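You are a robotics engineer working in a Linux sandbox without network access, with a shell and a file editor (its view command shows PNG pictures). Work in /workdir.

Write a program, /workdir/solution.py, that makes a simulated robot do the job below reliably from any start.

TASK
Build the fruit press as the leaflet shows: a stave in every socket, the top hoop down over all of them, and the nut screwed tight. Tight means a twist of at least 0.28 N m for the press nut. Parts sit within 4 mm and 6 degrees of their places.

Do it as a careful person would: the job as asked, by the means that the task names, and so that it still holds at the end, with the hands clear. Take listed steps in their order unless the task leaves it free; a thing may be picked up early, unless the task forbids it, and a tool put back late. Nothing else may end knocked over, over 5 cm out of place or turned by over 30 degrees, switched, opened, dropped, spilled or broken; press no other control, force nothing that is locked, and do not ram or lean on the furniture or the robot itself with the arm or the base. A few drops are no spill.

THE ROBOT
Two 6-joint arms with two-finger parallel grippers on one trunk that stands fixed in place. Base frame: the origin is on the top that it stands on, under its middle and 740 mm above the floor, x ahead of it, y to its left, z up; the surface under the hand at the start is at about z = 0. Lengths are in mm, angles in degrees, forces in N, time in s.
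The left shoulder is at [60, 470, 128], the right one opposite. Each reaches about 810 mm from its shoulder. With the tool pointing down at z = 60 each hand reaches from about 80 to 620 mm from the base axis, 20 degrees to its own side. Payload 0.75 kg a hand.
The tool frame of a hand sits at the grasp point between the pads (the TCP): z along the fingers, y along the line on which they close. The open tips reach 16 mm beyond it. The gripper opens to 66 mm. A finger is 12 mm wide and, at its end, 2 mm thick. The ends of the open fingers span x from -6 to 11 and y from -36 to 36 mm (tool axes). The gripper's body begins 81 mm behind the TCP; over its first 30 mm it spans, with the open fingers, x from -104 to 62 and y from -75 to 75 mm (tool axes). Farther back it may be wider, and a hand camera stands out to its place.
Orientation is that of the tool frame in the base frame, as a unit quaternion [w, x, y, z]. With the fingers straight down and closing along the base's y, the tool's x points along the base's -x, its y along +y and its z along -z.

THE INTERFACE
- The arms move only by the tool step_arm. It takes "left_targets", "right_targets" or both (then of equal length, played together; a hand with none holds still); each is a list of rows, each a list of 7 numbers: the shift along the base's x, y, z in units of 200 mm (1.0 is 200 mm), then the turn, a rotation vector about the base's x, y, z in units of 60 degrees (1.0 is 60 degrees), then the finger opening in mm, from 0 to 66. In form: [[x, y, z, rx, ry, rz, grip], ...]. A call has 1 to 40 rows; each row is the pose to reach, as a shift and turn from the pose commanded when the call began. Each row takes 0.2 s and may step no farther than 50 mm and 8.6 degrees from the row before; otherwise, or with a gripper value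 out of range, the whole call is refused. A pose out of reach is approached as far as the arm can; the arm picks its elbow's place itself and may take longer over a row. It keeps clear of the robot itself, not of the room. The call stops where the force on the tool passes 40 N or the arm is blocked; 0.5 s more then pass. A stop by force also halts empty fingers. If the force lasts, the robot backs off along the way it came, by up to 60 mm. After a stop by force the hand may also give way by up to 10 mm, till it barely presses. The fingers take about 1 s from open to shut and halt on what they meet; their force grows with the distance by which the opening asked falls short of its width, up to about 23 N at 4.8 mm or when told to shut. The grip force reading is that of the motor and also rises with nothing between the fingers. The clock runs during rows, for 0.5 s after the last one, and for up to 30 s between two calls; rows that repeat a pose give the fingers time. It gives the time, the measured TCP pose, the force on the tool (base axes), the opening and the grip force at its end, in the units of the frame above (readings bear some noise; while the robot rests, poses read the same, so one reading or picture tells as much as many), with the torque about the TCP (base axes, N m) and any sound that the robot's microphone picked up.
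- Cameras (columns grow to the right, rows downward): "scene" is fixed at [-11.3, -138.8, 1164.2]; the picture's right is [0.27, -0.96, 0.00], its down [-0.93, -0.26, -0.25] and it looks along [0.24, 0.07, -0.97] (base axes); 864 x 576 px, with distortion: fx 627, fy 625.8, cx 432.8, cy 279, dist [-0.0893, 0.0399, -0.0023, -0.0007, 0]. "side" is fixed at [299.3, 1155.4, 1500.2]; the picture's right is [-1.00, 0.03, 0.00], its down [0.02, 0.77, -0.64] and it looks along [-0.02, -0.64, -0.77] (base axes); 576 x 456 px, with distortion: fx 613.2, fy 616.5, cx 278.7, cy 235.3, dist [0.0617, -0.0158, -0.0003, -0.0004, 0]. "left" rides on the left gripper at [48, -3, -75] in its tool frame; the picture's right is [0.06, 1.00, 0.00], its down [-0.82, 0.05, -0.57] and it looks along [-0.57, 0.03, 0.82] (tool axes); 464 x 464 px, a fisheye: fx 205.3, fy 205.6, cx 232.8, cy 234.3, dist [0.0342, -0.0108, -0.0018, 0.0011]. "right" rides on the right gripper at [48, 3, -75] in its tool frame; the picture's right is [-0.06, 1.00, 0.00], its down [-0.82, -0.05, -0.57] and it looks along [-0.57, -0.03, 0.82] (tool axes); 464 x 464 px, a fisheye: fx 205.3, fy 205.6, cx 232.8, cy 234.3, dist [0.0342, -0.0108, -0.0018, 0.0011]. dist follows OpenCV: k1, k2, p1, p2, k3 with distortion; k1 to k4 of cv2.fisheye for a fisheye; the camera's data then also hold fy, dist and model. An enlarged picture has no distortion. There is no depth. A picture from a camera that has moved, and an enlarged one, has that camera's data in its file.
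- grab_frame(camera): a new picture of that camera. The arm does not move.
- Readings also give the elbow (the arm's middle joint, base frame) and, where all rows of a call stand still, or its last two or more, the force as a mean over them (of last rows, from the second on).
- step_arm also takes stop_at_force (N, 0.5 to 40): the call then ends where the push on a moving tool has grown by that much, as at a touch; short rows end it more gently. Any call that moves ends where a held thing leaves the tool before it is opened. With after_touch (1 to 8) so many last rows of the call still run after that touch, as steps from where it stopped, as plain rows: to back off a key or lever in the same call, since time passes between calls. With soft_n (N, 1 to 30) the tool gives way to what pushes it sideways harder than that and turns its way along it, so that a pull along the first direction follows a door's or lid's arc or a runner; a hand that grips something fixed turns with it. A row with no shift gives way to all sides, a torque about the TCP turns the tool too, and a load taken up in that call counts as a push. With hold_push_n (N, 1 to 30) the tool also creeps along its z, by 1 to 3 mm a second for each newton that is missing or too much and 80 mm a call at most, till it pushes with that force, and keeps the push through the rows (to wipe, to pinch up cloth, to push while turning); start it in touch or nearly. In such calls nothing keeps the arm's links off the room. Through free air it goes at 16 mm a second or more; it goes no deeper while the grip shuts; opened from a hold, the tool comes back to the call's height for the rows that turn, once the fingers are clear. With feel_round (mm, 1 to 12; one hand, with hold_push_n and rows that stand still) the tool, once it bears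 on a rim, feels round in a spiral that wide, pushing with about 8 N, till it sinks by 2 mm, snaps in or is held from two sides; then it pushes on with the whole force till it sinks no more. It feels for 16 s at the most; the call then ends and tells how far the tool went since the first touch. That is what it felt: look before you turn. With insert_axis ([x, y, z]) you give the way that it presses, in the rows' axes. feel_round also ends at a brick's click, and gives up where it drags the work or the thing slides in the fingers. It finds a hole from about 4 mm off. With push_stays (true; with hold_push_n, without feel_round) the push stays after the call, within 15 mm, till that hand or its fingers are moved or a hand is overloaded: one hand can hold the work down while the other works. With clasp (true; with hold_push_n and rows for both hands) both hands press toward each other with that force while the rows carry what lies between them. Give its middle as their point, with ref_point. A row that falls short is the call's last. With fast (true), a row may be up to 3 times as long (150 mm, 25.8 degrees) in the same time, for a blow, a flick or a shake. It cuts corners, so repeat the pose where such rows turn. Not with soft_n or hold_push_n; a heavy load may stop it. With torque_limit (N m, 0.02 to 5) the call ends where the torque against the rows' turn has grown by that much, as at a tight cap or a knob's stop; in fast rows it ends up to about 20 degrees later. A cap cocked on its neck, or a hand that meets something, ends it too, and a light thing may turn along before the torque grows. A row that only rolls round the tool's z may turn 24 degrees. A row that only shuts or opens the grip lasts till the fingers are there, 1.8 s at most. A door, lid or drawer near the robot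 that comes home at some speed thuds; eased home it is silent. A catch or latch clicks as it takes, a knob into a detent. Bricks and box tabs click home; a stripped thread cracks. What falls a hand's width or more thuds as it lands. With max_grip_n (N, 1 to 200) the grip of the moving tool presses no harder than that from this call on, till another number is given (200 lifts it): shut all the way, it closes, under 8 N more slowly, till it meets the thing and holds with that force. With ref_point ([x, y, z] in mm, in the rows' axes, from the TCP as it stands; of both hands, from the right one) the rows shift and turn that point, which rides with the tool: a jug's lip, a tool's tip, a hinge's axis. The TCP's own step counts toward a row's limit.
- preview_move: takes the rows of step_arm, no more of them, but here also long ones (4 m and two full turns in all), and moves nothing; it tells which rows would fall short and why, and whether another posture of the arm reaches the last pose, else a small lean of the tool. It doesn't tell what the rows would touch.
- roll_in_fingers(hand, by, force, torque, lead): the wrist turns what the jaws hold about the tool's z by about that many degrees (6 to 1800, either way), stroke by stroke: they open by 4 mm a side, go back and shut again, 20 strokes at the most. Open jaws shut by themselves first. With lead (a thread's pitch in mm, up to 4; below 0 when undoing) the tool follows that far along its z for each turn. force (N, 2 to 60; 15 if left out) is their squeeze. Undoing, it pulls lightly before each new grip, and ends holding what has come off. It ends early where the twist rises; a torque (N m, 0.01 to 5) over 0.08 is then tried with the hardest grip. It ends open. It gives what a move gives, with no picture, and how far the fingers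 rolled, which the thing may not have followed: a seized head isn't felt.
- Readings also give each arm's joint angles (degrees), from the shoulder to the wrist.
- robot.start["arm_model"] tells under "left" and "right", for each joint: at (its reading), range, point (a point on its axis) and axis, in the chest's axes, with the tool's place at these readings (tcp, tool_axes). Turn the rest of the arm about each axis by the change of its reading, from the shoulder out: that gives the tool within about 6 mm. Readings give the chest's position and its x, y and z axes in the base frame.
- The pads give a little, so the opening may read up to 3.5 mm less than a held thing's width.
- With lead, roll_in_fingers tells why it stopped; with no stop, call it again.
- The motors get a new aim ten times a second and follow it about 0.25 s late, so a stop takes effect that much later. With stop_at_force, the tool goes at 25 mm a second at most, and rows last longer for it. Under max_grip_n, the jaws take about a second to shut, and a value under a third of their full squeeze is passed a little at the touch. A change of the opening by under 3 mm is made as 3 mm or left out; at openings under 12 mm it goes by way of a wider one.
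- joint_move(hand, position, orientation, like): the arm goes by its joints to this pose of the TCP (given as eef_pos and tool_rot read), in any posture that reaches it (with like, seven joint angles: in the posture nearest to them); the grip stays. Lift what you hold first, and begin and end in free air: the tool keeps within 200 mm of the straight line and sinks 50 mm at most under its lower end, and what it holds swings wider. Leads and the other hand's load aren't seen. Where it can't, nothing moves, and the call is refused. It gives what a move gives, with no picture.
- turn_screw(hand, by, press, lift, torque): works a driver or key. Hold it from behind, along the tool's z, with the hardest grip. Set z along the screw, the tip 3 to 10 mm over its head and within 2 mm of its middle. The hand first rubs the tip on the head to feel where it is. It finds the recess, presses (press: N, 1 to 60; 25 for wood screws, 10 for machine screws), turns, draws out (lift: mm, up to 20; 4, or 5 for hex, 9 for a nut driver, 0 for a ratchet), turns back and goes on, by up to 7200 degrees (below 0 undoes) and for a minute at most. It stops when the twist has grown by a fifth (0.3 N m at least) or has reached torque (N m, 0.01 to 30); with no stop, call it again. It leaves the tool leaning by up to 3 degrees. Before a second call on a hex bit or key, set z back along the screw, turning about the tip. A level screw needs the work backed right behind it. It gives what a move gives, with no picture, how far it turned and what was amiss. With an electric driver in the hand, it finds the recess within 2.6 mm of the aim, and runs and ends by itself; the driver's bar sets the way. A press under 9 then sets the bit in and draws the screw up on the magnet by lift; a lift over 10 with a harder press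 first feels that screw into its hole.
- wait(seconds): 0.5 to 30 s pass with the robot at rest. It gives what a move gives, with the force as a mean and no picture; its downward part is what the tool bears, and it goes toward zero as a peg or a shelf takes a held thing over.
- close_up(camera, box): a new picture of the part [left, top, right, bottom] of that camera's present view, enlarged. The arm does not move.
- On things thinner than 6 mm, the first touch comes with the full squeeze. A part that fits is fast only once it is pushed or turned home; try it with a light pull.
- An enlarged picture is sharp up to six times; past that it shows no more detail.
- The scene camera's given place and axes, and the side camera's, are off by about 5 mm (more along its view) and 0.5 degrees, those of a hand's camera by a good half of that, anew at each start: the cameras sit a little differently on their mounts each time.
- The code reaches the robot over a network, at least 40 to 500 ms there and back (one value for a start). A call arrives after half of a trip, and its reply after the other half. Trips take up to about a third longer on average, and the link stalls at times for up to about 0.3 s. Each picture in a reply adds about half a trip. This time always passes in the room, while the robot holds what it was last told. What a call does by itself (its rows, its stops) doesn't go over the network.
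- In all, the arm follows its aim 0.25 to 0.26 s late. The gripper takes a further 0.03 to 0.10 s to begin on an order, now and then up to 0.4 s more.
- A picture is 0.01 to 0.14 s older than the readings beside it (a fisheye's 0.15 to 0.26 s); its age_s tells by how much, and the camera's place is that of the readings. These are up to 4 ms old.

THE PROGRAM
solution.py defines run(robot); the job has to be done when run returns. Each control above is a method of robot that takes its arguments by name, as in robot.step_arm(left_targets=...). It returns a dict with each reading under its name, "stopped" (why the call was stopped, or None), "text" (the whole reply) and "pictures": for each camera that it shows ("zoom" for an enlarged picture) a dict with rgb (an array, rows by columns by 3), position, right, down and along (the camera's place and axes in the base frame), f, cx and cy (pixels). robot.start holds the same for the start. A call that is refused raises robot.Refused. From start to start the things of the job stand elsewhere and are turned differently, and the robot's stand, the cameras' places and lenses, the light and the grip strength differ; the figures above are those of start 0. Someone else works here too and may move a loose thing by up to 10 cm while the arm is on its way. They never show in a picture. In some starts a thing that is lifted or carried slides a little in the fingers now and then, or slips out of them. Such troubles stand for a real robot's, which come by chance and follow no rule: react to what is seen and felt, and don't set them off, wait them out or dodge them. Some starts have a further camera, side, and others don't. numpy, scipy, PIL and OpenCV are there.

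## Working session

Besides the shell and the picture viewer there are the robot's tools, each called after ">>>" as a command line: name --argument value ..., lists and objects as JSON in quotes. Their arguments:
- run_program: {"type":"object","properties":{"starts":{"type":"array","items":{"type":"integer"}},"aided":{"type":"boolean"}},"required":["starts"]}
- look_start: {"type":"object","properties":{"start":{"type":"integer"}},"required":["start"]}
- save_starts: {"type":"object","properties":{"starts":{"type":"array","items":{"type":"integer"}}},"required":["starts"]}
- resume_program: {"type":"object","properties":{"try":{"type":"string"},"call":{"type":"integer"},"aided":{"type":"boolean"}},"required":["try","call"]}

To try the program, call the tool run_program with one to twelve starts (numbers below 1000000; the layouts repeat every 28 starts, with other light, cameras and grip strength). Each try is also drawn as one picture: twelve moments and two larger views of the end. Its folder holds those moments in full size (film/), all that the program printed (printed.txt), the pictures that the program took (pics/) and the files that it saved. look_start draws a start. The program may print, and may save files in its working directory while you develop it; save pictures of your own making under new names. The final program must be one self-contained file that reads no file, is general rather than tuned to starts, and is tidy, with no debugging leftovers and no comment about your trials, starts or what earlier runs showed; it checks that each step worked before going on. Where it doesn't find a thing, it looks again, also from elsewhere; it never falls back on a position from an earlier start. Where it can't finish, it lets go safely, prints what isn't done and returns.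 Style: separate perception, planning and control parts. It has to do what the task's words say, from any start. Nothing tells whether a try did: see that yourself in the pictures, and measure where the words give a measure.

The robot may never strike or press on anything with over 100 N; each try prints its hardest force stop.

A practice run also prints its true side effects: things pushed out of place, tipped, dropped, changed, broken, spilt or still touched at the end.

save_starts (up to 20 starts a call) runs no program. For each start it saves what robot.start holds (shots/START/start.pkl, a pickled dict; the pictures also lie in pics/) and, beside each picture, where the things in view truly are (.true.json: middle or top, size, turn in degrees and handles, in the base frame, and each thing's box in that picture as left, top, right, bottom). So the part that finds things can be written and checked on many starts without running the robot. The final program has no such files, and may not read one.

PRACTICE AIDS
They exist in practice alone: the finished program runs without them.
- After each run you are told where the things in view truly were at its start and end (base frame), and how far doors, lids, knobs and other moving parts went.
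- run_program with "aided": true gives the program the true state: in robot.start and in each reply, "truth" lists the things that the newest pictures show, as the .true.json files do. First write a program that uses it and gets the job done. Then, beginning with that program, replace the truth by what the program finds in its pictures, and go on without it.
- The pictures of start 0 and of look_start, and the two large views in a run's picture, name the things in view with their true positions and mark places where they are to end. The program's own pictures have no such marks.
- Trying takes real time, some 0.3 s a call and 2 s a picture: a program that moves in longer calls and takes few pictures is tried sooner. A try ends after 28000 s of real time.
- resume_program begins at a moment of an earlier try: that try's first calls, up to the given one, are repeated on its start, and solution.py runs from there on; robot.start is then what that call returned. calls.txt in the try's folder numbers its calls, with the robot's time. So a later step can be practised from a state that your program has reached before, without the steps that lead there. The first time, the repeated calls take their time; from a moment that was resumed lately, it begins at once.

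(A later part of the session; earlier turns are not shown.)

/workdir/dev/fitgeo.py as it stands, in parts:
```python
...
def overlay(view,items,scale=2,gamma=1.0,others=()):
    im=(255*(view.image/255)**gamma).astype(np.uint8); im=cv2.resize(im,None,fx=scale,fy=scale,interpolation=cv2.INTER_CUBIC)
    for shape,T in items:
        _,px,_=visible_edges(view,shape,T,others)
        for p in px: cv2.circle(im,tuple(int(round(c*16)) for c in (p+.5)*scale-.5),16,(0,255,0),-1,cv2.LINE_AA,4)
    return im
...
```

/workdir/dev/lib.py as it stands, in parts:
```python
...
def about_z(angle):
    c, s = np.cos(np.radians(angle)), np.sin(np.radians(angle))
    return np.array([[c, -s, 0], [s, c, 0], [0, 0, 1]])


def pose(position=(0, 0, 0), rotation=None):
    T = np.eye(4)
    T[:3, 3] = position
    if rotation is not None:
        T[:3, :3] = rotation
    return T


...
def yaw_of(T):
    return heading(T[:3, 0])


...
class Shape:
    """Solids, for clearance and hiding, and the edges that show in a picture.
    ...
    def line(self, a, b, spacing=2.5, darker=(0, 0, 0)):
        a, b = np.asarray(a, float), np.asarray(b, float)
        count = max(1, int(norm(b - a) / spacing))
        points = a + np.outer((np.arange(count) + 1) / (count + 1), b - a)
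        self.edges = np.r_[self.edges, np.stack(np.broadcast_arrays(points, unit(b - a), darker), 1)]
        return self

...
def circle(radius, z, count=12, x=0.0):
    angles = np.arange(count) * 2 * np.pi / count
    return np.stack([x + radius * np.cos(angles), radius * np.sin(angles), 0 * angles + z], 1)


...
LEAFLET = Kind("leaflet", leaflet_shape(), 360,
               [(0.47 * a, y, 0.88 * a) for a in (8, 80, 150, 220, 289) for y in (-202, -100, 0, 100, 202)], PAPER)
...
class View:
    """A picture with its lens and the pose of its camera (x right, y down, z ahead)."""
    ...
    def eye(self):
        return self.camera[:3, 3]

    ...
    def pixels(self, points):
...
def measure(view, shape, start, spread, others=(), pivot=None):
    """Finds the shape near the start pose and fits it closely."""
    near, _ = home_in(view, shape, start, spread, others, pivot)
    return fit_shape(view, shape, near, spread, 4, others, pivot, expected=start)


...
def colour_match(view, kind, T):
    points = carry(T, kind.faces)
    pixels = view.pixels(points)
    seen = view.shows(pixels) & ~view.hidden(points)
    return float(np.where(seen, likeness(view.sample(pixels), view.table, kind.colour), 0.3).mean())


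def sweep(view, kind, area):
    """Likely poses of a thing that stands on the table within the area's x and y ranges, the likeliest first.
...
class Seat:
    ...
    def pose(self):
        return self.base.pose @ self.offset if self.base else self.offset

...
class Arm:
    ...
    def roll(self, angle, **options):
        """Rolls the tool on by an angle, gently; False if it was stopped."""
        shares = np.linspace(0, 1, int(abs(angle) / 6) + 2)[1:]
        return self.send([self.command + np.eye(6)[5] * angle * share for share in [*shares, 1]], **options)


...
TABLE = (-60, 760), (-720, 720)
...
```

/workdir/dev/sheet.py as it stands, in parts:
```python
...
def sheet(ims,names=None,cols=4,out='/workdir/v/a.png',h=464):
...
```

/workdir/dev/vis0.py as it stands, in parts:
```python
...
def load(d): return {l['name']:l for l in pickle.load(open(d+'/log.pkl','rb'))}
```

View /workdir/v/a.png

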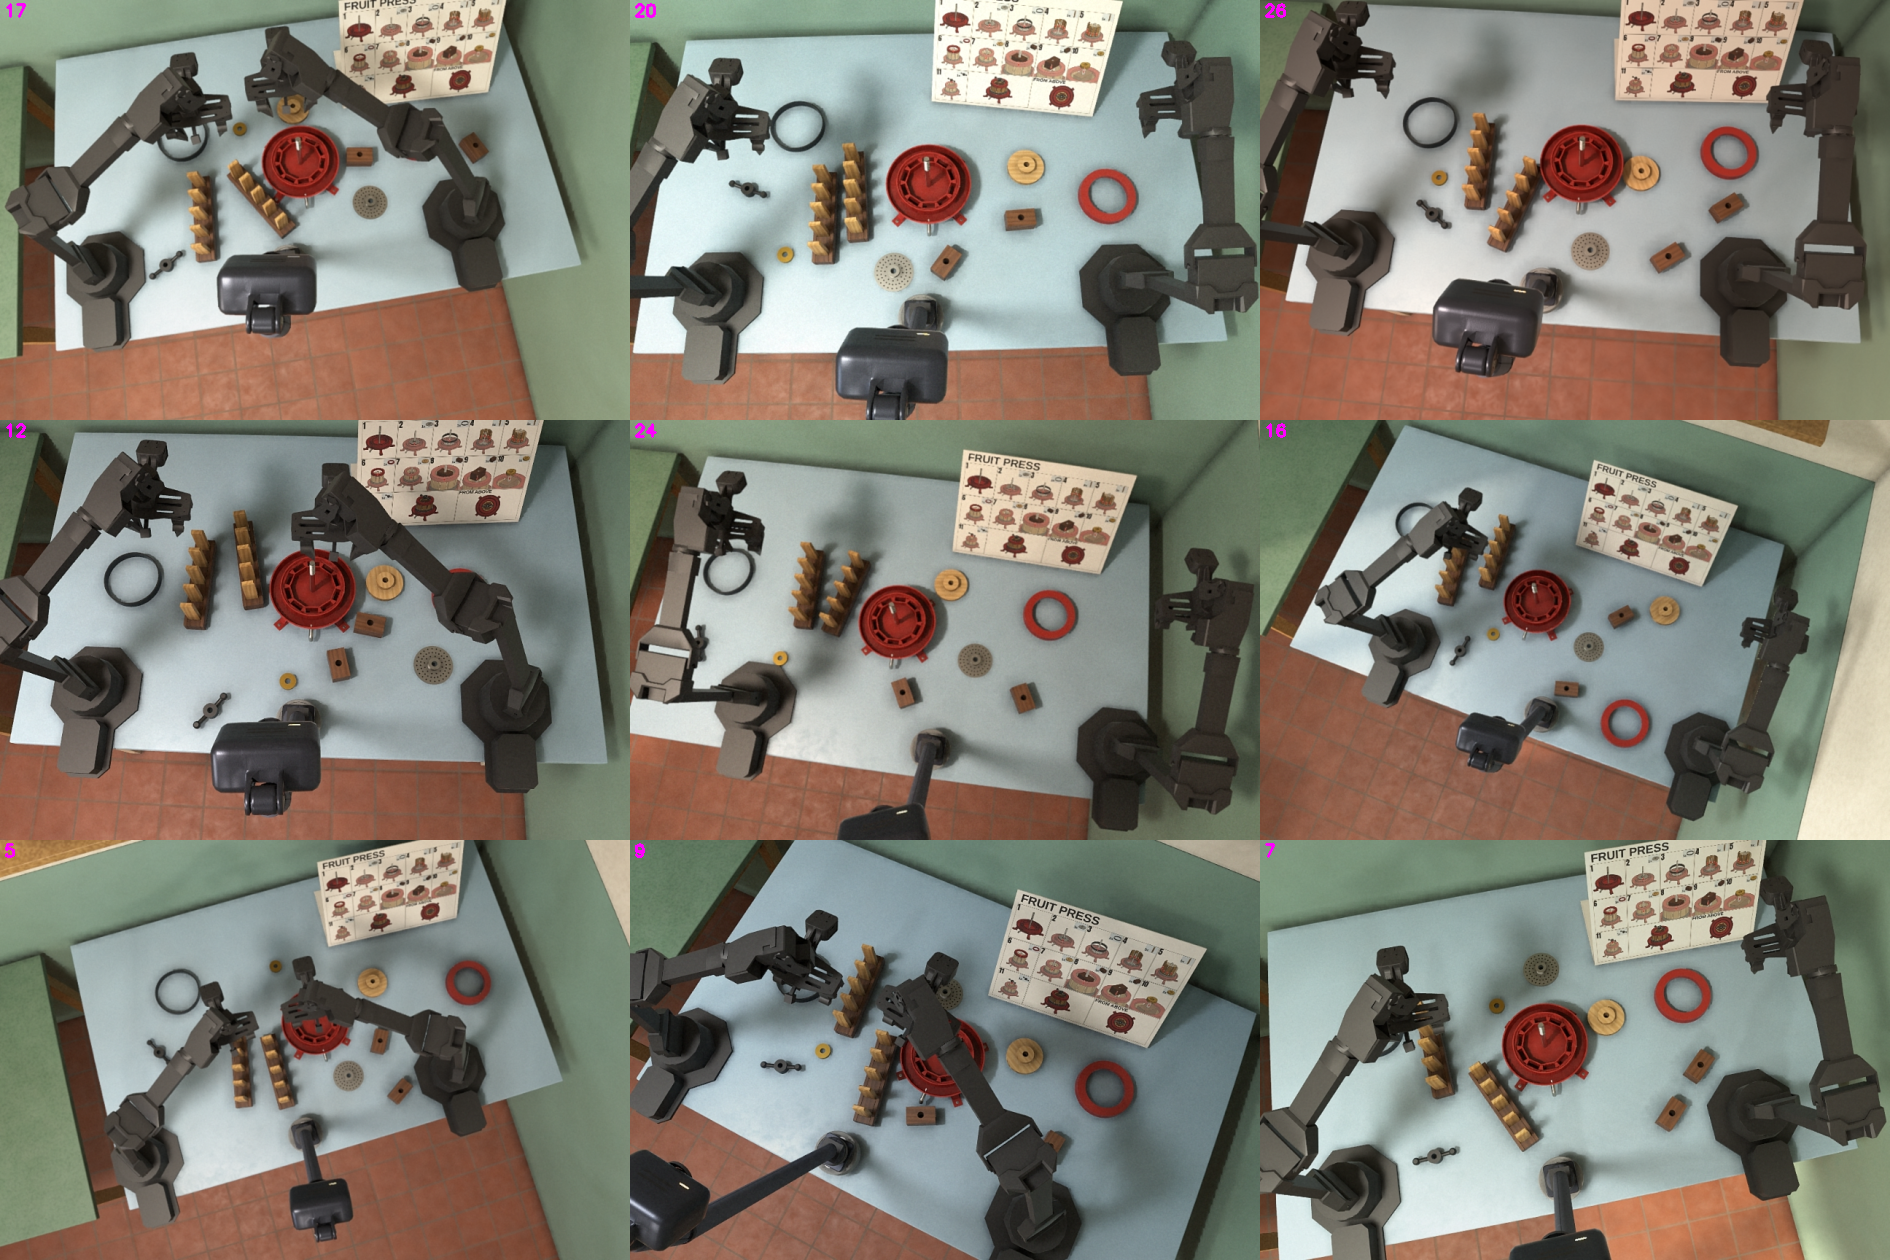

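```bash
cd /workdir/dev; cat > t7.py <<'E'
from fitgeo import *; import pickle,json,glob
def make(ap=100,z=8,cx=60,cy=470,mr=49,mz=52):
    sh=Shape()
    for side in (-1,1):
        pts=circle(ap/np.cos(np.pi/8),z,8)@about_z(22.5).T+(cx,cy*side,0)
        for a,b in zip(pts,np.roll(pts,-1,0)):
            if (a+b)[0]/2>cx-80: sh.line(a,b,77/12.5*ap/100*1.0)
    return sh
views=[];ims=[];names=[]
for s in (0,1,2,6,14,18,24,25):
    st=pickle.load(open('/workdir/shots/%d/start.pkl'%s,'rb')); v=View(st['pictures']['scene']); views.append(v)
    fit=measure(v,make(),np.eye(4),(.1,.1,.5,10,10,8)); print(s,fit.support,fit.pose[:3,3])
    im=overlay(v,[(make(),fit.pose)],3)
    for side in (1,-1):
        c=(v.pixels(np.array([60,470*side,0.]))*3).astype(int).clip(220,v.size*3-220); ims.append(im[c[1]-220:c[1]+220,c[0]-220:c[0]+220]); names.append(s)
sheet(ims[:12],names,cols=4,h=400)
E
OMP_NUM_THREADS=1 python3 t7.py; cat > t8.py <<'E'
from fitgeo import *; import pickle
for s in (17,20,26,12,7,15,21):
    st=pickle.load(open('/workdir/shots/%d/start.pkl'%s,'rb')); v=View(st['pictures']['scene'])
    print(s)
    for T in itertools.islice(sweep(v,LEAFLET,TABLE),5):
        f=measure(v,LEAFLET.shape,T,(.4,.4,3,3,3,3)); g=measure(v,LEAFLET.shape,T,(.4,.4,4,12,12,3))
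        print('   ',T[:2,3],round(yaw_of(T)),'%.2f'%f.support,'|',g.pose[:2,3].round(),round(yaw_of(g.pose)),'%.2f n%d col %.2f'%(g.support,g.count,colour_match(v,LEAFLET,g.pose)))
E
OMP_NUM_THREADS=1 python3 t8.py
```

```text
0 0.6208791208791209 [ 1.64 -9.54 -1.82]
1 0.6373626373626373 [ -0.28  -5.98 -12.03]
2 0.6153846153846154 [12.22 -4.4  -7.22]
6 0.6923076923076923 [11.84  1.57  6.68]
14 0.5824175824175825 [13.91 -3.5  -5.35]
18 0.7362637362637363 [  9.88   4.21 -12.87]
24 0.7087912087912088 [-0.63  2.97  3.23]
25 0.5824175824175825 [ 5.21 -0.91  3.69]
17
    [ 556. -224.] 131 0.63 | [ 553. -218.] 131 0.67 n88 col 0.52
    [ 580. -424.] 178 0.61 | [ 573. -417.] 179 0.61 n43 col 0.94
    [ 452. -344.] 141 0.29 | [ 433. -321.] 131 0.70 n100 col 0.39
    [ 340. -496.] 108 0.52 | [ 337. -483.] 114 0.45 n64 col 0.46
    [ 700. -256.] 169 0.00 | [ 700. -256.] 169 0.00 n0 col 0.72
20
    [ 532. -248.] 174 0.80 | [ 517. -246.] 173 0.81 n34 col 0.53
    [ 540. -120.] 174 0.67 | [ 533. -119.] 173 0.67 n28 col 0.51
    [ 676. -512.] 70 0.63 | [ 667. -505.] 70 0.59 n51 col 0.75
    [ 740. -376.] 169 0.51 | [ 743. -377.] 170 0.40 n17 col 0.72
    [ 660. -224.] 155 0.55 | [ 665. -226.] 161 0.48 n20 col 0.81
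26
    [ 516. -360.] -177 0.71 | [ 516. -357.] -178 0.62 n59 col 0.80
    [ 692. -368.] -177 0.75 | [ 675. -368.] -178 0.77 n55 col 0.75
    [ 516. -224.] -177 0.61 | [ 507. -224.] -177 0.70 n32 col 0.67
    [140. 592.] -93 0.70 | [133. 588.] -91 0.69 n49 col 0.52
    [ 524. -488.] -177 0.56 | [ 523. -488.] -177 0.56 n50 col 0.53
12
    [ 108. -704.] 89 0.61 | [ 119. -702.] 90 0.72 n54 col 0.46
    [ 700. -336.] -177 0.61 | [ 702. -347.] -176 0.65 n46 col 0.85
    [ 244. -704.] 89 1.00 | [ 244. -706.] 90 1.00 n142 col 0.27
    [ 508. -264.] 131 0.44 | [ 497. -260.] 132 0.56 n80 col 0.41
    [ 380. -704.] 89 1.00 | [ 380. -706.] 90 1.00 n142 col 0.19
7
    [ 596. -400.] 178 0.73 | [ 593. -398.] 180 0.71 n101 col 0.91
    [324. 504.] -107 0.32 | [322. 509.] -111 0.32 n46 col 0.56
    [452. 472.] -125 0.64 | [451. 470.] -125 0.60 n25 col 0.53
    [ 484. -200.] 9 0.34 | [ 502. -219.] 0 0.55 n74 col 0.59
    [ 596. -536.] 178 0.75 | [ 592. -535.] 180 0.77 n110 col 0.68
15
    [ 548. -344.] -177 0.73 | [ 544. -330.] -175 0.54 n39 col 0.46
    [ 724. -352.] -177 0.67 | [ 717. -351.] 179 0.75 n53 col 0.78
    [ 716. -224.] -177 0.69 | [ 717. -224.] -179 0.67 n28 col 0.72
    [ 532. -152.] -46 0.46 | [ 535. -148.] -44 0.45 n48 col 0.61
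    [124. 608.] -88 0.81 | [116. 599.] -90 0.85 n57 col 0.40
21
    [ 532. -232.] -177 0.47 | [ 527. -230.] -177 0.47 n34 col 0.57
    [ 540. -360.] -177 0.80 | [ 537. -358.] -178 0.79 n58 col 0.65
    [ 708. -280.] -177 0.51 | [ 710. -291.] -178 0.58 n41 col 0.83
    [164. 688.] -97 0.44 | [157. 668.] -101 0.43 n61 col 0.38
    [340. 688.] -83 0.36 | [340. 704.] -90 0.67 n95 col 0.74
```

View /workdir/v/a.png

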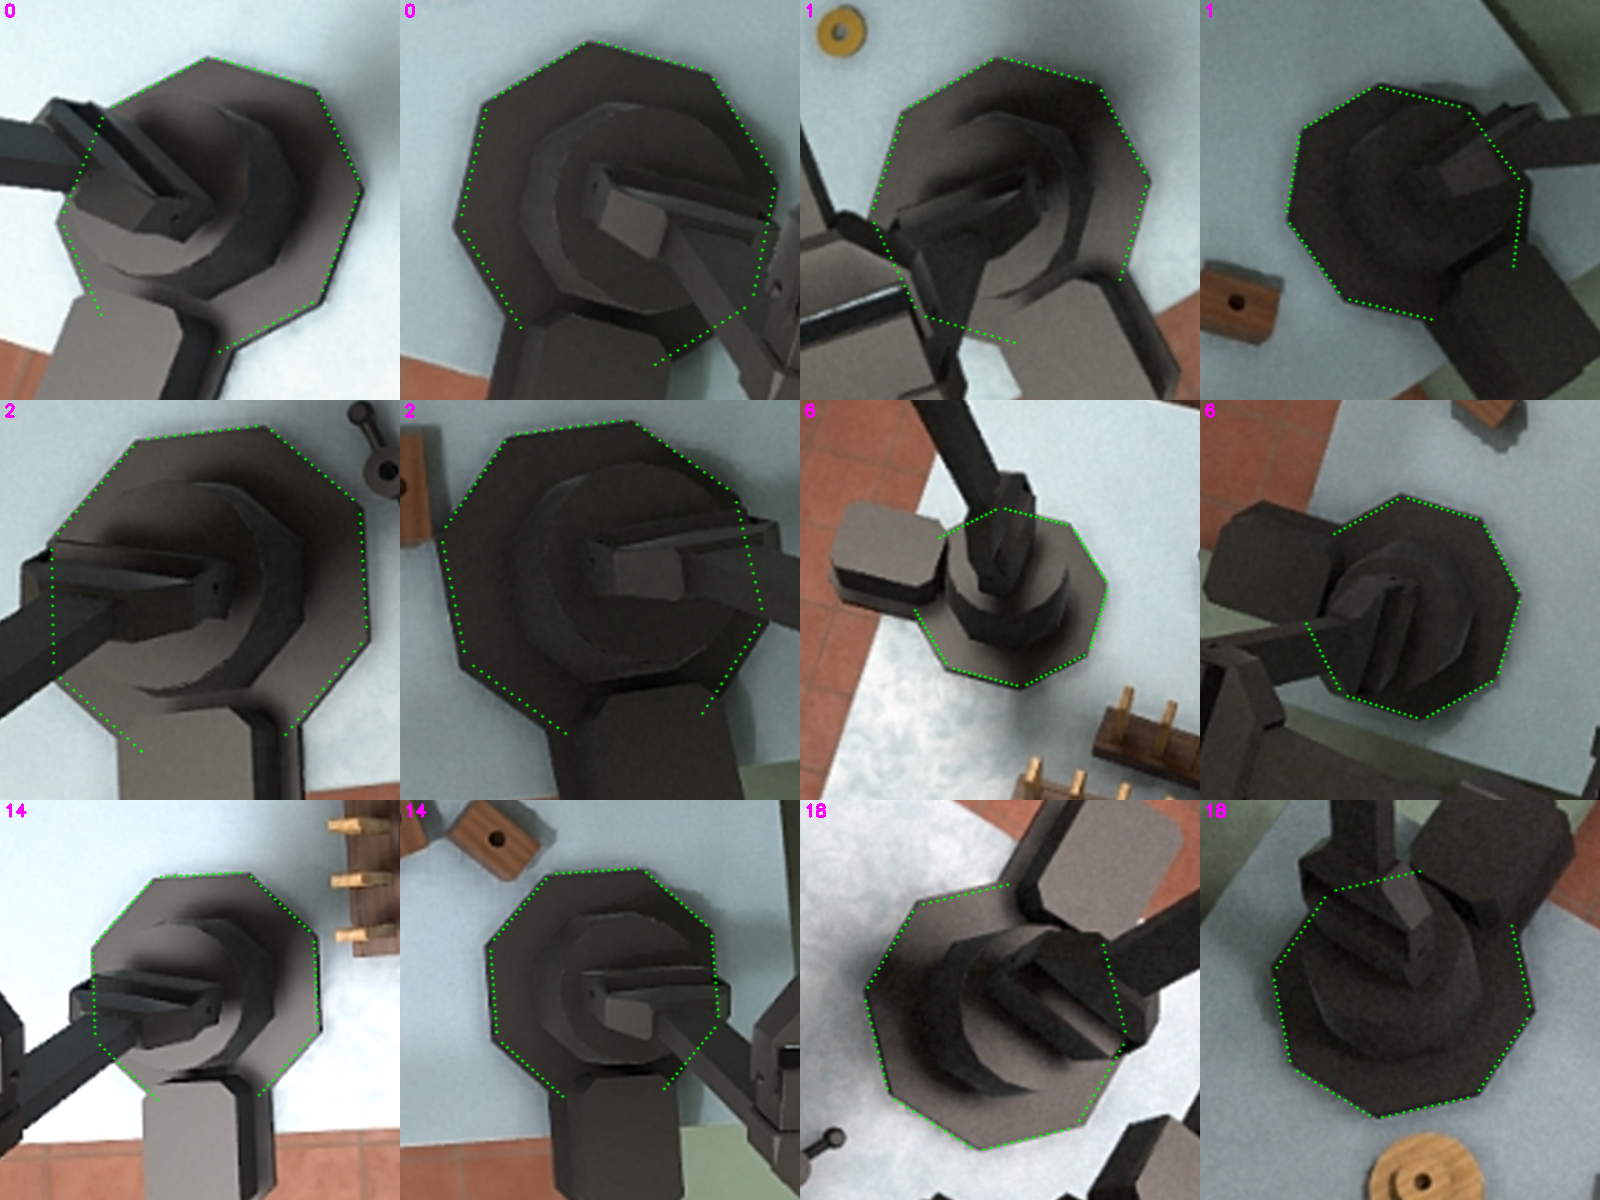

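```bash
cd /workdir && ls && ls dev src && wc -l src/* && cat src/00_head.py src/10_geometry.py src/20_parts.py
```

```text
dev
pics
runs
shots
solution.py
src
start0
v
dev:
P0.pkl
V0.pkl
bases.py
build.py
colstat.py
dv.py
e_nut.py
ed.py
err.pkl
err.py
err2.py
fit1.py
fit2.py
fit3.py
fit4.py
fit5.py
fit6.py
fit7.py
fitgeo.py
geo.py
geo2.py
grip_rect.py
helpers.py
hooks.py
lib.py
plot.py
reach.py
servo_fit.py
sheet.py
src_run012
t1.py
t2.py
t3.py
t4.py
t5.py
t6.py
t7.py
t8.py
tcal.py
tdiag.py
tfind.py
tplan.py
tsurvey.py
vis0.py
x0.py
x1.py

src:
00_head.py
10_geometry.py
20_parts.py
30_kinematics.py
40_camera.py
42_search.py
50_planning.py
52_moves.py
60_control.py
65_rig.py
70_job.py
   22 src/00_head.py
  240 src/10_geometry.py
  152 src/20_parts.py
  136 src/30_kinematics.py
  160 src/40_camera.py
  197 src/42_search.py
  147 src/50_planning.py
  331 src/52_moves.py
  176 src/60_control.py
  162 src/65_rig.py
  289 src/70_job.py
 2012 total
"""Builds the fruit press of the leaflet with two arms.

Order of work: strainer disc, lower hoop, ten staves, top hoop, press plate,
two crossed press blocks, washer, press nut.

Lengths are in mm and angles in degrees.  A pose is a 4x4 matrix.  A part's own
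frame sits at the middle of its underside, with z up.
"""
import collections
import contextlib
import functools
import itertools

import cv2
import numpy as np
from scipy.optimize import least_squares
from scipy.spatial import ConvexHull
from scipy.spatial.transform import Rotation


class Setback(Exception):
    """A step did not work out."""
# =============================================================================
# Geometry
# =============================================================================

UP = np.array([0.0, 0.0, 1.0])


def turn(vector):
    """Rotation matrix of a rotation vector."""
    return cv2.Rodrigues(np.radians(np.asarray(vector, float)))[0]


def turn_of(matrix):
    """Rotation vector of a rotation matrix."""
    return Rotation.from_matrix(matrix[:3, :3]).as_rotvec(degrees=True)


def about_y(angle):
    c, s = np.cos(np.radians(angle)), np.sin(np.radians(angle))
    return np.array([[c, 0, s], [0, 1, 0], [-s, 0, c]])


def about_z(angle):
    c, s = np.cos(np.radians(angle)), np.sin(np.radians(angle))
    return np.array([[c, -s, 0], [s, c, 0], [0, 0, 1]])


def pose(position=(0, 0, 0), rotation=None):
    T = np.eye(4)
    T[:3, 3] = position
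    if rotation is not None:
        T[:3, :3] = rotation
    return T


def upright(x, y, z=0.0, yaw=0.0):
    return pose((x, y, z), about_z(yaw))


def flat(T, z=0.0):
    """The upright pose nearest to T, at the height z."""
    return upright(*T[:2, 3], z, yaw_of(T))


def inverse(T):
    return pose(-T[:3, :3].T @ T[:3, 3], T[:3, :3].T)


def carry(T, points):
    """Points given in the frame T, in the frame that T is given in."""
    return np.asarray(points, float) @ T[:3, :3].T + T[:3, 3]


def shifted(T, shift):
    return pose(T[:3, 3] + shift, T[:3, :3])


def nudged(T, step, pivot):
    """T turned by step[:3] about the pivot and shifted by step[3:]."""
    R = turn(step[:3])
    return pose(R @ (T[:3, 3] - pivot) + pivot + step[3:], R @ T[:3, :3])


def step_between(A, B, pivot):
    """The step for which nudged(A, step, pivot) is B."""
    D = B @ inverse(A)
    return np.r_[turn_of(D), carry(D, pivot) - pivot]


def differs(A, B, angle, distance):
    step = step_between(A, B, A[:3, 3])
    return norm(step[:3]) > angle or norm(step[3:]) > distance


def blend(A, B, share):
    return nudged(A, step_between(A, B, A[:3, 3]) * share, A[:3, 3])


def heading(vector):
    return float(np.degrees(np.arctan2(vector[1], vector[0])))


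def yaw_of(T):
    return heading(T[:3, 0])


def lean_of(T):
    return float(np.degrees(np.arccos(np.clip(T[2, 2], -1, 1))))


def wrap(angle, period=360.0):
    return (angle + period / 2) % period - period / 2


def norm(vectors):
    return np.linalg.norm(vectors, axis=-1)


def unit(vectors):
    vectors = np.asarray(vectors, float)
    return vectors / (norm(vectors)[..., None] + 1e-12)


class Tube:
    """A hollow or full cylinder round the z axis."""

    def __init__(self, inner, outer, bottom, top):
        self.inner, self.outer, self.bottom, self.top = inner, outer, bottom, top
        self.corners = np.array([(x * outer, y * outer, z) for x, y in ((1, 0), (0, 1), (-1, 0), (0, -1)) for z in (bottom, top)])

    def gap(self, points):
        r, z = norm(points[:, :2]), points[:, 2]
        across = np.maximum(r - self.outer, self.inner - r) if self.inner else r - self.outer
        along = np.maximum(z - self.top, self.bottom - z)
        return np.where((across > 0) & (along > 0), np.hypot(across, along), np.maximum(across, along))

    def hides(self, starts, rays, grow):
        """Which of the segments from starts to starts + rays pass through it."""
        dz = np.where(np.abs(rays[:, 2]) < 1e-9, 1e-9, rays[:, 2])
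        a, b = (self.bottom - grow - starts[:, 2]) / dz, (self.top + grow - starts[:, 2]) / dz
        first, last = np.maximum(np.minimum(a, b), 0), np.minimum(np.maximum(a, b), 1)
        square = (rays[:, :2] ** 2).sum(1) + 1e-9
        middle = -(starts[:, :2] * rays[:, :2]).sum(1) / square
        miss = ((starts[:, :2] + rays[:, :2] * middle[:, None]) ** 2).sum(1)

        def length_within(radius):
            half = np.sqrt(np.maximum(max(radius, 0) ** 2 - miss, 0) / square)
            return np.maximum(np.minimum(last, middle + half) - np.maximum(first, middle - half), 0)

        return length_within(self.outer + grow) - length_within(self.inner - grow) > 1e-6


class Hull:
    """The convex hull of some corners."""

    def __init__(self, corners):
        self.corners = np.asarray(corners, float)
        self.planes = np.unique(ConvexHull(self.corners).equations.round(6), axis=0)

    def gap(self, points):
        return (points @ self.planes[:, :3].T + self.planes[:, 3]).max(1)

    def hides(self, starts, rays, grow):
        height = starts @ self.planes[:, :3].T + self.planes[:, 3] - grow
        rate = rays @ self.planes[:, :3].T
        rate = np.where(np.abs(rate) < 1e-9, 1e-9, rate)
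        crossing = -height / rate
        return np.where(rate < 0, crossing, 0).max(1).clip(0) < np.where(rate > 0, crossing, 1).min(1).clip(None, 1)

    def ridges(self):
        """Pairs of corners that share two faces."""
        on = np.abs(self.corners @ self.planes[:, :3].T + self.planes[:, 3]) < 1e-3
        return [(self.corners[i], self.corners[j]) for i, j in itertools.combinations(range(len(on)), 2)
                if (on[i] & on[j]).sum() >= 2]


def box(x, y, z):
    """The box that spans the three ranges."""
    return Hull(list(itertools.product(x, y, z)))


class Shape:
    """Solids, for clearance and hiding, and the edges that show in a picture.

    An edge is kept as samples: a point, its tangent and, at the rim of a lit
    top face, the direction in which the picture gets darker (else zero).
    """

    def __init__(self, *solids):
        self.solids = list(solids)
        self.edges = np.zeros((0, 3, 3))
        self.barrels = []

    def ring(self, radius, z, spacing=2.5, darker=0, x=0.0):
        count = max(20, int(2 * np.pi * radius / spacing))
        angles = (np.arange(count) + 0.5) * 2 * np.pi / count
        out = np.stack([np.cos(angles), np.sin(angles), 0 * angles], 1)
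        self.edges = np.r_[self.edges, np.stack([out * radius + (x, 0, z), np.cross(UP, out), out * darker], 1)]
        return self

    def line(self, a, b, spacing=2.5, darker=(0, 0, 0)):
        a, b = np.asarray(a, float), np.asarray(b, float)
        count = max(1, int(norm(b - a) / spacing))
        points = a + np.outer((np.arange(count) + 1) / (count + 1), b - a)
        self.edges = np.r_[self.edges, np.stack(np.broadcast_arrays(points, unit(b - a), darker), 1)]
        return self

    def barrel(self, radius, a, b):
        """A cylinder wall round the line from a to b, of which the two outlines show."""
        self.barrels.append((radius, np.asarray(a, float), np.asarray(b, float)))
        return self

    def tube(self, inner, outer, bottom, top, spacing=2.5):
        self.solids.append(Tube(inner, outer, bottom, top))
        for z in (bottom, top):
            self.ring(outer, z, spacing)
            if inner:
                self.ring(inner, z, spacing)
        return self.barrel(outer, UP * bottom, UP * top) if top - bottom > 7 else self

    def hull(self, solid, spacing=2.5):
        self.solids.append(solid)
        for a, b in solid.ridges():
            self.line(a, b, spacing)
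        return self

    def edges_from(self, eye):
        """The edge samples with the barrels' outlines as seen from the eye."""
        outlines = Shape()
        for radius, a, b in self.barrels:
            axis = unit(b - a)
            toward = eye - a - axis * ((eye - a) @ axis)
            share = radius / (norm(toward) + 1e-9)
            for side in (-1, 1) if share < 1 else ():
                out = unit(toward) * share + np.cross(axis, unit(toward)) * side * np.sqrt(1 - share ** 2)
                outlines.line(a + out * radius, b + out * radius, 2.0)
        return np.r_[self.edges, outlines.edges]

    def hides(self, points, eye, grow):
        hidden = np.zeros(len(points), bool)
        for solid in self.solids:
            hidden |= solid.hides(points, eye - points, grow)
        return hidden

    def gap(self, points):
        return np.min([solid.gap(points) for solid in self.solids], axis=0)

    def corners(self):
        return np.concatenate([solid.corners for solid in self.solids])

    def bounds(self):
        """Middle and radius of a ball round the solids."""
        middle = (self.corners.min(0) + self.corners.max(0)) / 2
        return middle, norm(self.corners - middle).max()

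    def frame(self, margin):
        """Points round the shape, a margin wide of it."""
        return np.concatenate([self.corners + step for step in margin * np.r_[np.eye(3)[:2], -np.eye(3)[:2]]])
# =============================================================================
# The things, with their measures
# =============================================================================

FLOOR, SOCKET_TOP, COLLAR_TOP, RIM_TOP, SPINDLE_TOP = 40.0, 59.0, 66.1, 53.8, 192.0
STAVE_LENGTH, STAVE_CIRCLE = 110.0, 57.6
RACK_FLOOR, RACK_TOP, RACK_SLOTS = 6.0, 30.0, (-90, -45, 0, 45, 90)
THREAD_START, NUT_SEAT = 179.0, 167.0


def circle(radius, z, count=12, x=0.0):
    angles = np.arange(count) * 2 * np.pi / count
    return np.stack([x + radius * np.cos(angles), radius * np.sin(angles), 0 * angles + z], 1)


def press_rims():
    """The pan with its spout, the collar and the spindle."""
    shape = Shape(Tube(0, 101.2, 0, FLOOR), Tube(98, 101.2, 0, RIM_TOP), Tube(72.3, 75, FLOOR, COLLAR_TOP),
                  Tube(0, 6, FLOOR, SPINDLE_TOP - 1), box((-126, -100), (-4, 4), (0, 42)))
    shape.ring(101.2, RIM_TOP, 4).ring(98, RIM_TOP, 4, darker=-1)
    shape.ring(75, COLLAR_TOP, 4, darker=1).ring(72.3, COLLAR_TOP, 4, darker=-1)
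    return shape.ring(5, SPINDLE_TOP, 1).barrel(6, UP * (SPINDLE_TOP - 45), UP * (SPINDLE_TOP - 3))


def press_shape():
    """The whole base, with its ten sockets and four feet."""
    shape = press_rims()
    for k in range(10):
        R = about_z(36 * k)
        for radius, side in ((49.7, -1), (52.1, 1)):
            shape.line(R @ (radius, -15, SOCKET_TOP + 1.1), R @ (radius, 15, SOCKET_TOP + 1.1), 4, side * R[:, 0])
        for side in (-1, 1):
            shape.line(R @ (52.6, 14.5 * side, SOCKET_TOP), R @ (64.4, 14.5 * side, SOCKET_TOP), 2.5, -side * R[:, 1])
    for k in range(4):
        foot = np.array([(106, -9, 4), (122, -9, 4), (122, 9, 4), (106, 9, 4)]) @ about_z(45 + 90 * k).T
        shape.solids.append(Hull(np.r_[foot, foot * (1, 1, 0)]))
        for a, b in zip(foot, foot[1:]):
            shape.line(a, b, 3)
    return shape


def stave_solid(x=0.0, z=0.0):
    levels = ((0, 2), (4, 0), (STAVE_LENGTH - 4, 0), (STAVE_LENGTH, 2))
    return Hull([(x + i * (5 - cut), j * (14 - cut), z + level) for i in (-1, 1) for j in (-1, 1) for level, cut in levels])


def stave_shape(T=np.eye(4)):
    """Its short edges tell as much as its long ones, so they get as many samples."""
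    shape = Shape(Hull(carry(T, stave_solid().corners)))
    for a, b in shape.solids[0].ridges():
        shape.line(a, b, max(0.6, norm(b - a) / 20))
    return shape


@functools.cache
def rack_shape(filled):
    """A rack with staves in these of its slots."""
    shape = Shape().hull(box((-111.8, 111.8), (-23.3, 23.3), (0, RACK_TOP)), 4)
    for x in RACK_SLOTS:
        if x in filled:
            shape.hull(stave_solid(x, RACK_FLOOR), 4)
        else:
            rim = np.array([(x - 6, -15.2), (x + 6, -15.2), (x + 6, 15.2), (x - 6, 15.2)])
            for a, b in zip(rim, np.roll(rim, 1, 0)):
                shape.line((*a, RACK_TOP), (*b, RACK_TOP))
    return shape


def nut_shape():
    shape = Shape().tube(6.45, 16, 0, 22, 1.5)
    for side in (-1, 1):
        x = 43.0 * side
        shape.solids += [Hull([(a * side, *p[:2] + (0, 16)) for a in (15, 38) for p in circle(4.7, 0)]),
                         Hull(np.r_[circle(5, 8, x=x), circle(8.5, 13, x=x), circle(8.5, 19, x=x), circle(5, 24, x=x)])]
        shape.barrel(4.8, (17 * side, 0, 16), (34 * side, 0, 16))
        shape.ring(8.5, 13, 2, x=x).ring(8.5, 19, 2, x=x).ring(5, 24, 2, x=x)
    return shape


def leaflet_shape():
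    corners = [(0, -210, 0), (0, 210, 0), (140, 210, 262), (140, -210, 262)]
    shape = Shape(Hull(corners + [(188, -210, 0), (188, 210, 0)]))
    for a, b in zip(corners, corners[1:] + corners[:1]):
        shape.line(a, b, 10)
    return shape


def finger_shape(width):
    """Both fingers in the tool's frame, with the edges of their ends."""
    shape = Shape()
    for side in (-1, 1):
        def at(x, out, z):
            return x, side * (width / 2 + out), z

        levels = ((16, -1.6, 8.5, 0, 1.7), (-36, -20, 22, 4, 25.5), (-52, -27, 31, 7, 29), (-76, -19, 25, 7, 29))
        shape.solids.append(Hull([at(x, out, z) for z, *xs, inner, outer in levels for x in xs for out in (inner, outer)]))
        shape.line(at(-1.6, 0, 16), at(8.5, 0, 16), 0.5)
        shape.line(at(-1.6, 0, 16), at(-15.3, 3.9, -24), 1.5).line(at(8.5, 1.7, 16), at(16.8, 19.4, -24), 1.5)
    return shape


class Kind:
    """A kind of thing: its shape, the turn after which it looks the same (0 if round) and its colour.

    The colour is given as ranges of warmth, greenness and lightness against the
    table's, and shows at the face points.
    """

    def __init__(self, name, shape, period, faces, colour):
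        self.name, self.shape, self.period, self.colour = name, shape, period, colour
        self.faces = np.asarray(faces, float)

    def spread(self, lean, yaw, side, height):
        """How far off a pose may be; a round thing's yaw is left alone."""
        return lean, lean, yaw if self.period else 0.01, side, side, height


RED = (0.9, 2.0), (-0.75, -0.25), (-2.0, -0.3)
OAK = (0.6, 1.1), (0.0, 0.13), (-0.8, 0.2)
WALNUT = (0.5, 1.05), (-0.14, 0.0), (-1.6, -0.45)
BLACK = (-0.15, 0.35), (-0.08, 0.08), (-3.0, -0.55)
STEEL = (0.12, 0.45), (-0.08, 0.08), (-1.2, 0.4)
BRASS = (0.4, 1.8), (0.12, 0.45), (-1.1, 0.4)
PAPER = (0.15, 0.5), (-0.08, 0.08), (-0.45, 0.6)

RIMS = press_rims()
PRESS = Kind("press", press_shape(), 36, np.r_[circle(87, FLOOR), circle(68, SOCKET_TOP)], RED)
FEET = Kind("press", PRESS.shape, 90, np.r_[circle(119, 4, 4), circle(106, 4, 4)] @ about_z(45).T, RED)
RACK = Kind("rack", rack_shape(RACK_SLOTS), 180, [(x, y, 116) for x in RACK_SLOTS for y in (-6, 6)], OAK)
EMPTY_RACK = Kind("rack", rack_shape(()), 180, [(x, y, RACK_TOP) for x in (-70, 25, 70) for y in (-19, 19)], WALNUT)
STRAINER = Kind("strainer disc", Shape().tube(6.75, 46, 0, 3, 2).tube(6.75, 14, 3, 15, 1.5), 0, circle(35, 3), STEEL)
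LOWER_HOOP = Kind("lower hoop", Shape().tube(65.35, 68.5, 0, 20), 0, circle(67, 20, 24), BLACK)
STAVE = Kind("stave", stave_shape(), 180, [(0, y, STAVE_LENGTH) for y in (-8, 0, 8)], OAK)
TOP_HOOP = Kind("top hoop", Shape(Tube(48.5, 68.3, 0, 19), Tube(46.8, 70, 0, 2)).ring(48.7, 19).ring(68.1, 19).ring(70, 0),
                0, circle(58, 19), RED)
PLATE = Kind("press plate", Shape().tube(7.1, 45, 0, 12, 2).tube(7.1, 21, 12, 25, 1.5), 0, circle(35, 12), OAK)
BLOCK = Kind("press block", Shape().hull(box((-34, 34), (-20, 20), (0, 39)), 2).ring(7.1, 39, 1.5), 180,
             [(x, y, 39) for x in (-27, -15, 15, 27) for y in (-13, 13)], WALNUT)
WASHER = Kind("washer", Shape().tube(6.75, 19, 0, 9, 1.5), 0, circle(13, 9), BRASS)
NUT = Kind("press nut", nut_shape(), 180, np.r_[circle(11, 22, 4), [(x, 0, 22) for x in (-43, -26, 26, 43)]], BLACK)
LEAFLET = Kind("leaflet", leaflet_shape(), 360,
               [(0.47 * a, y, 0.88 * a) for a in (8, 80, 150, 220, 289) for y in (-202, -100, 0, 100, 202)], PAPER)


def fallen_stave(rotation, height):
    """A stave that lies on the table as a kind of its own, and the stave's pose in that kind's frame."""
    rest = pose((-STAVE_LENGTH / 2, 0, height / 2), about_y(90) @ rotation)
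    return Kind("stave", stave_shape(rest), 180, [(x, 0, height) for x in range(-45, 46, 15)], OAK), rest


FALLEN = {STAVE: [fallen_stave(np.eye(3), 10), fallen_stave(about_z(90), 28)]}
STOCK = (PRESS, RACK, RACK, LEAFLET, TOP_HOOP, LOWER_HOOP, PLATE, STRAINER, BLOCK, BLOCK, NUT, WASHER)
```

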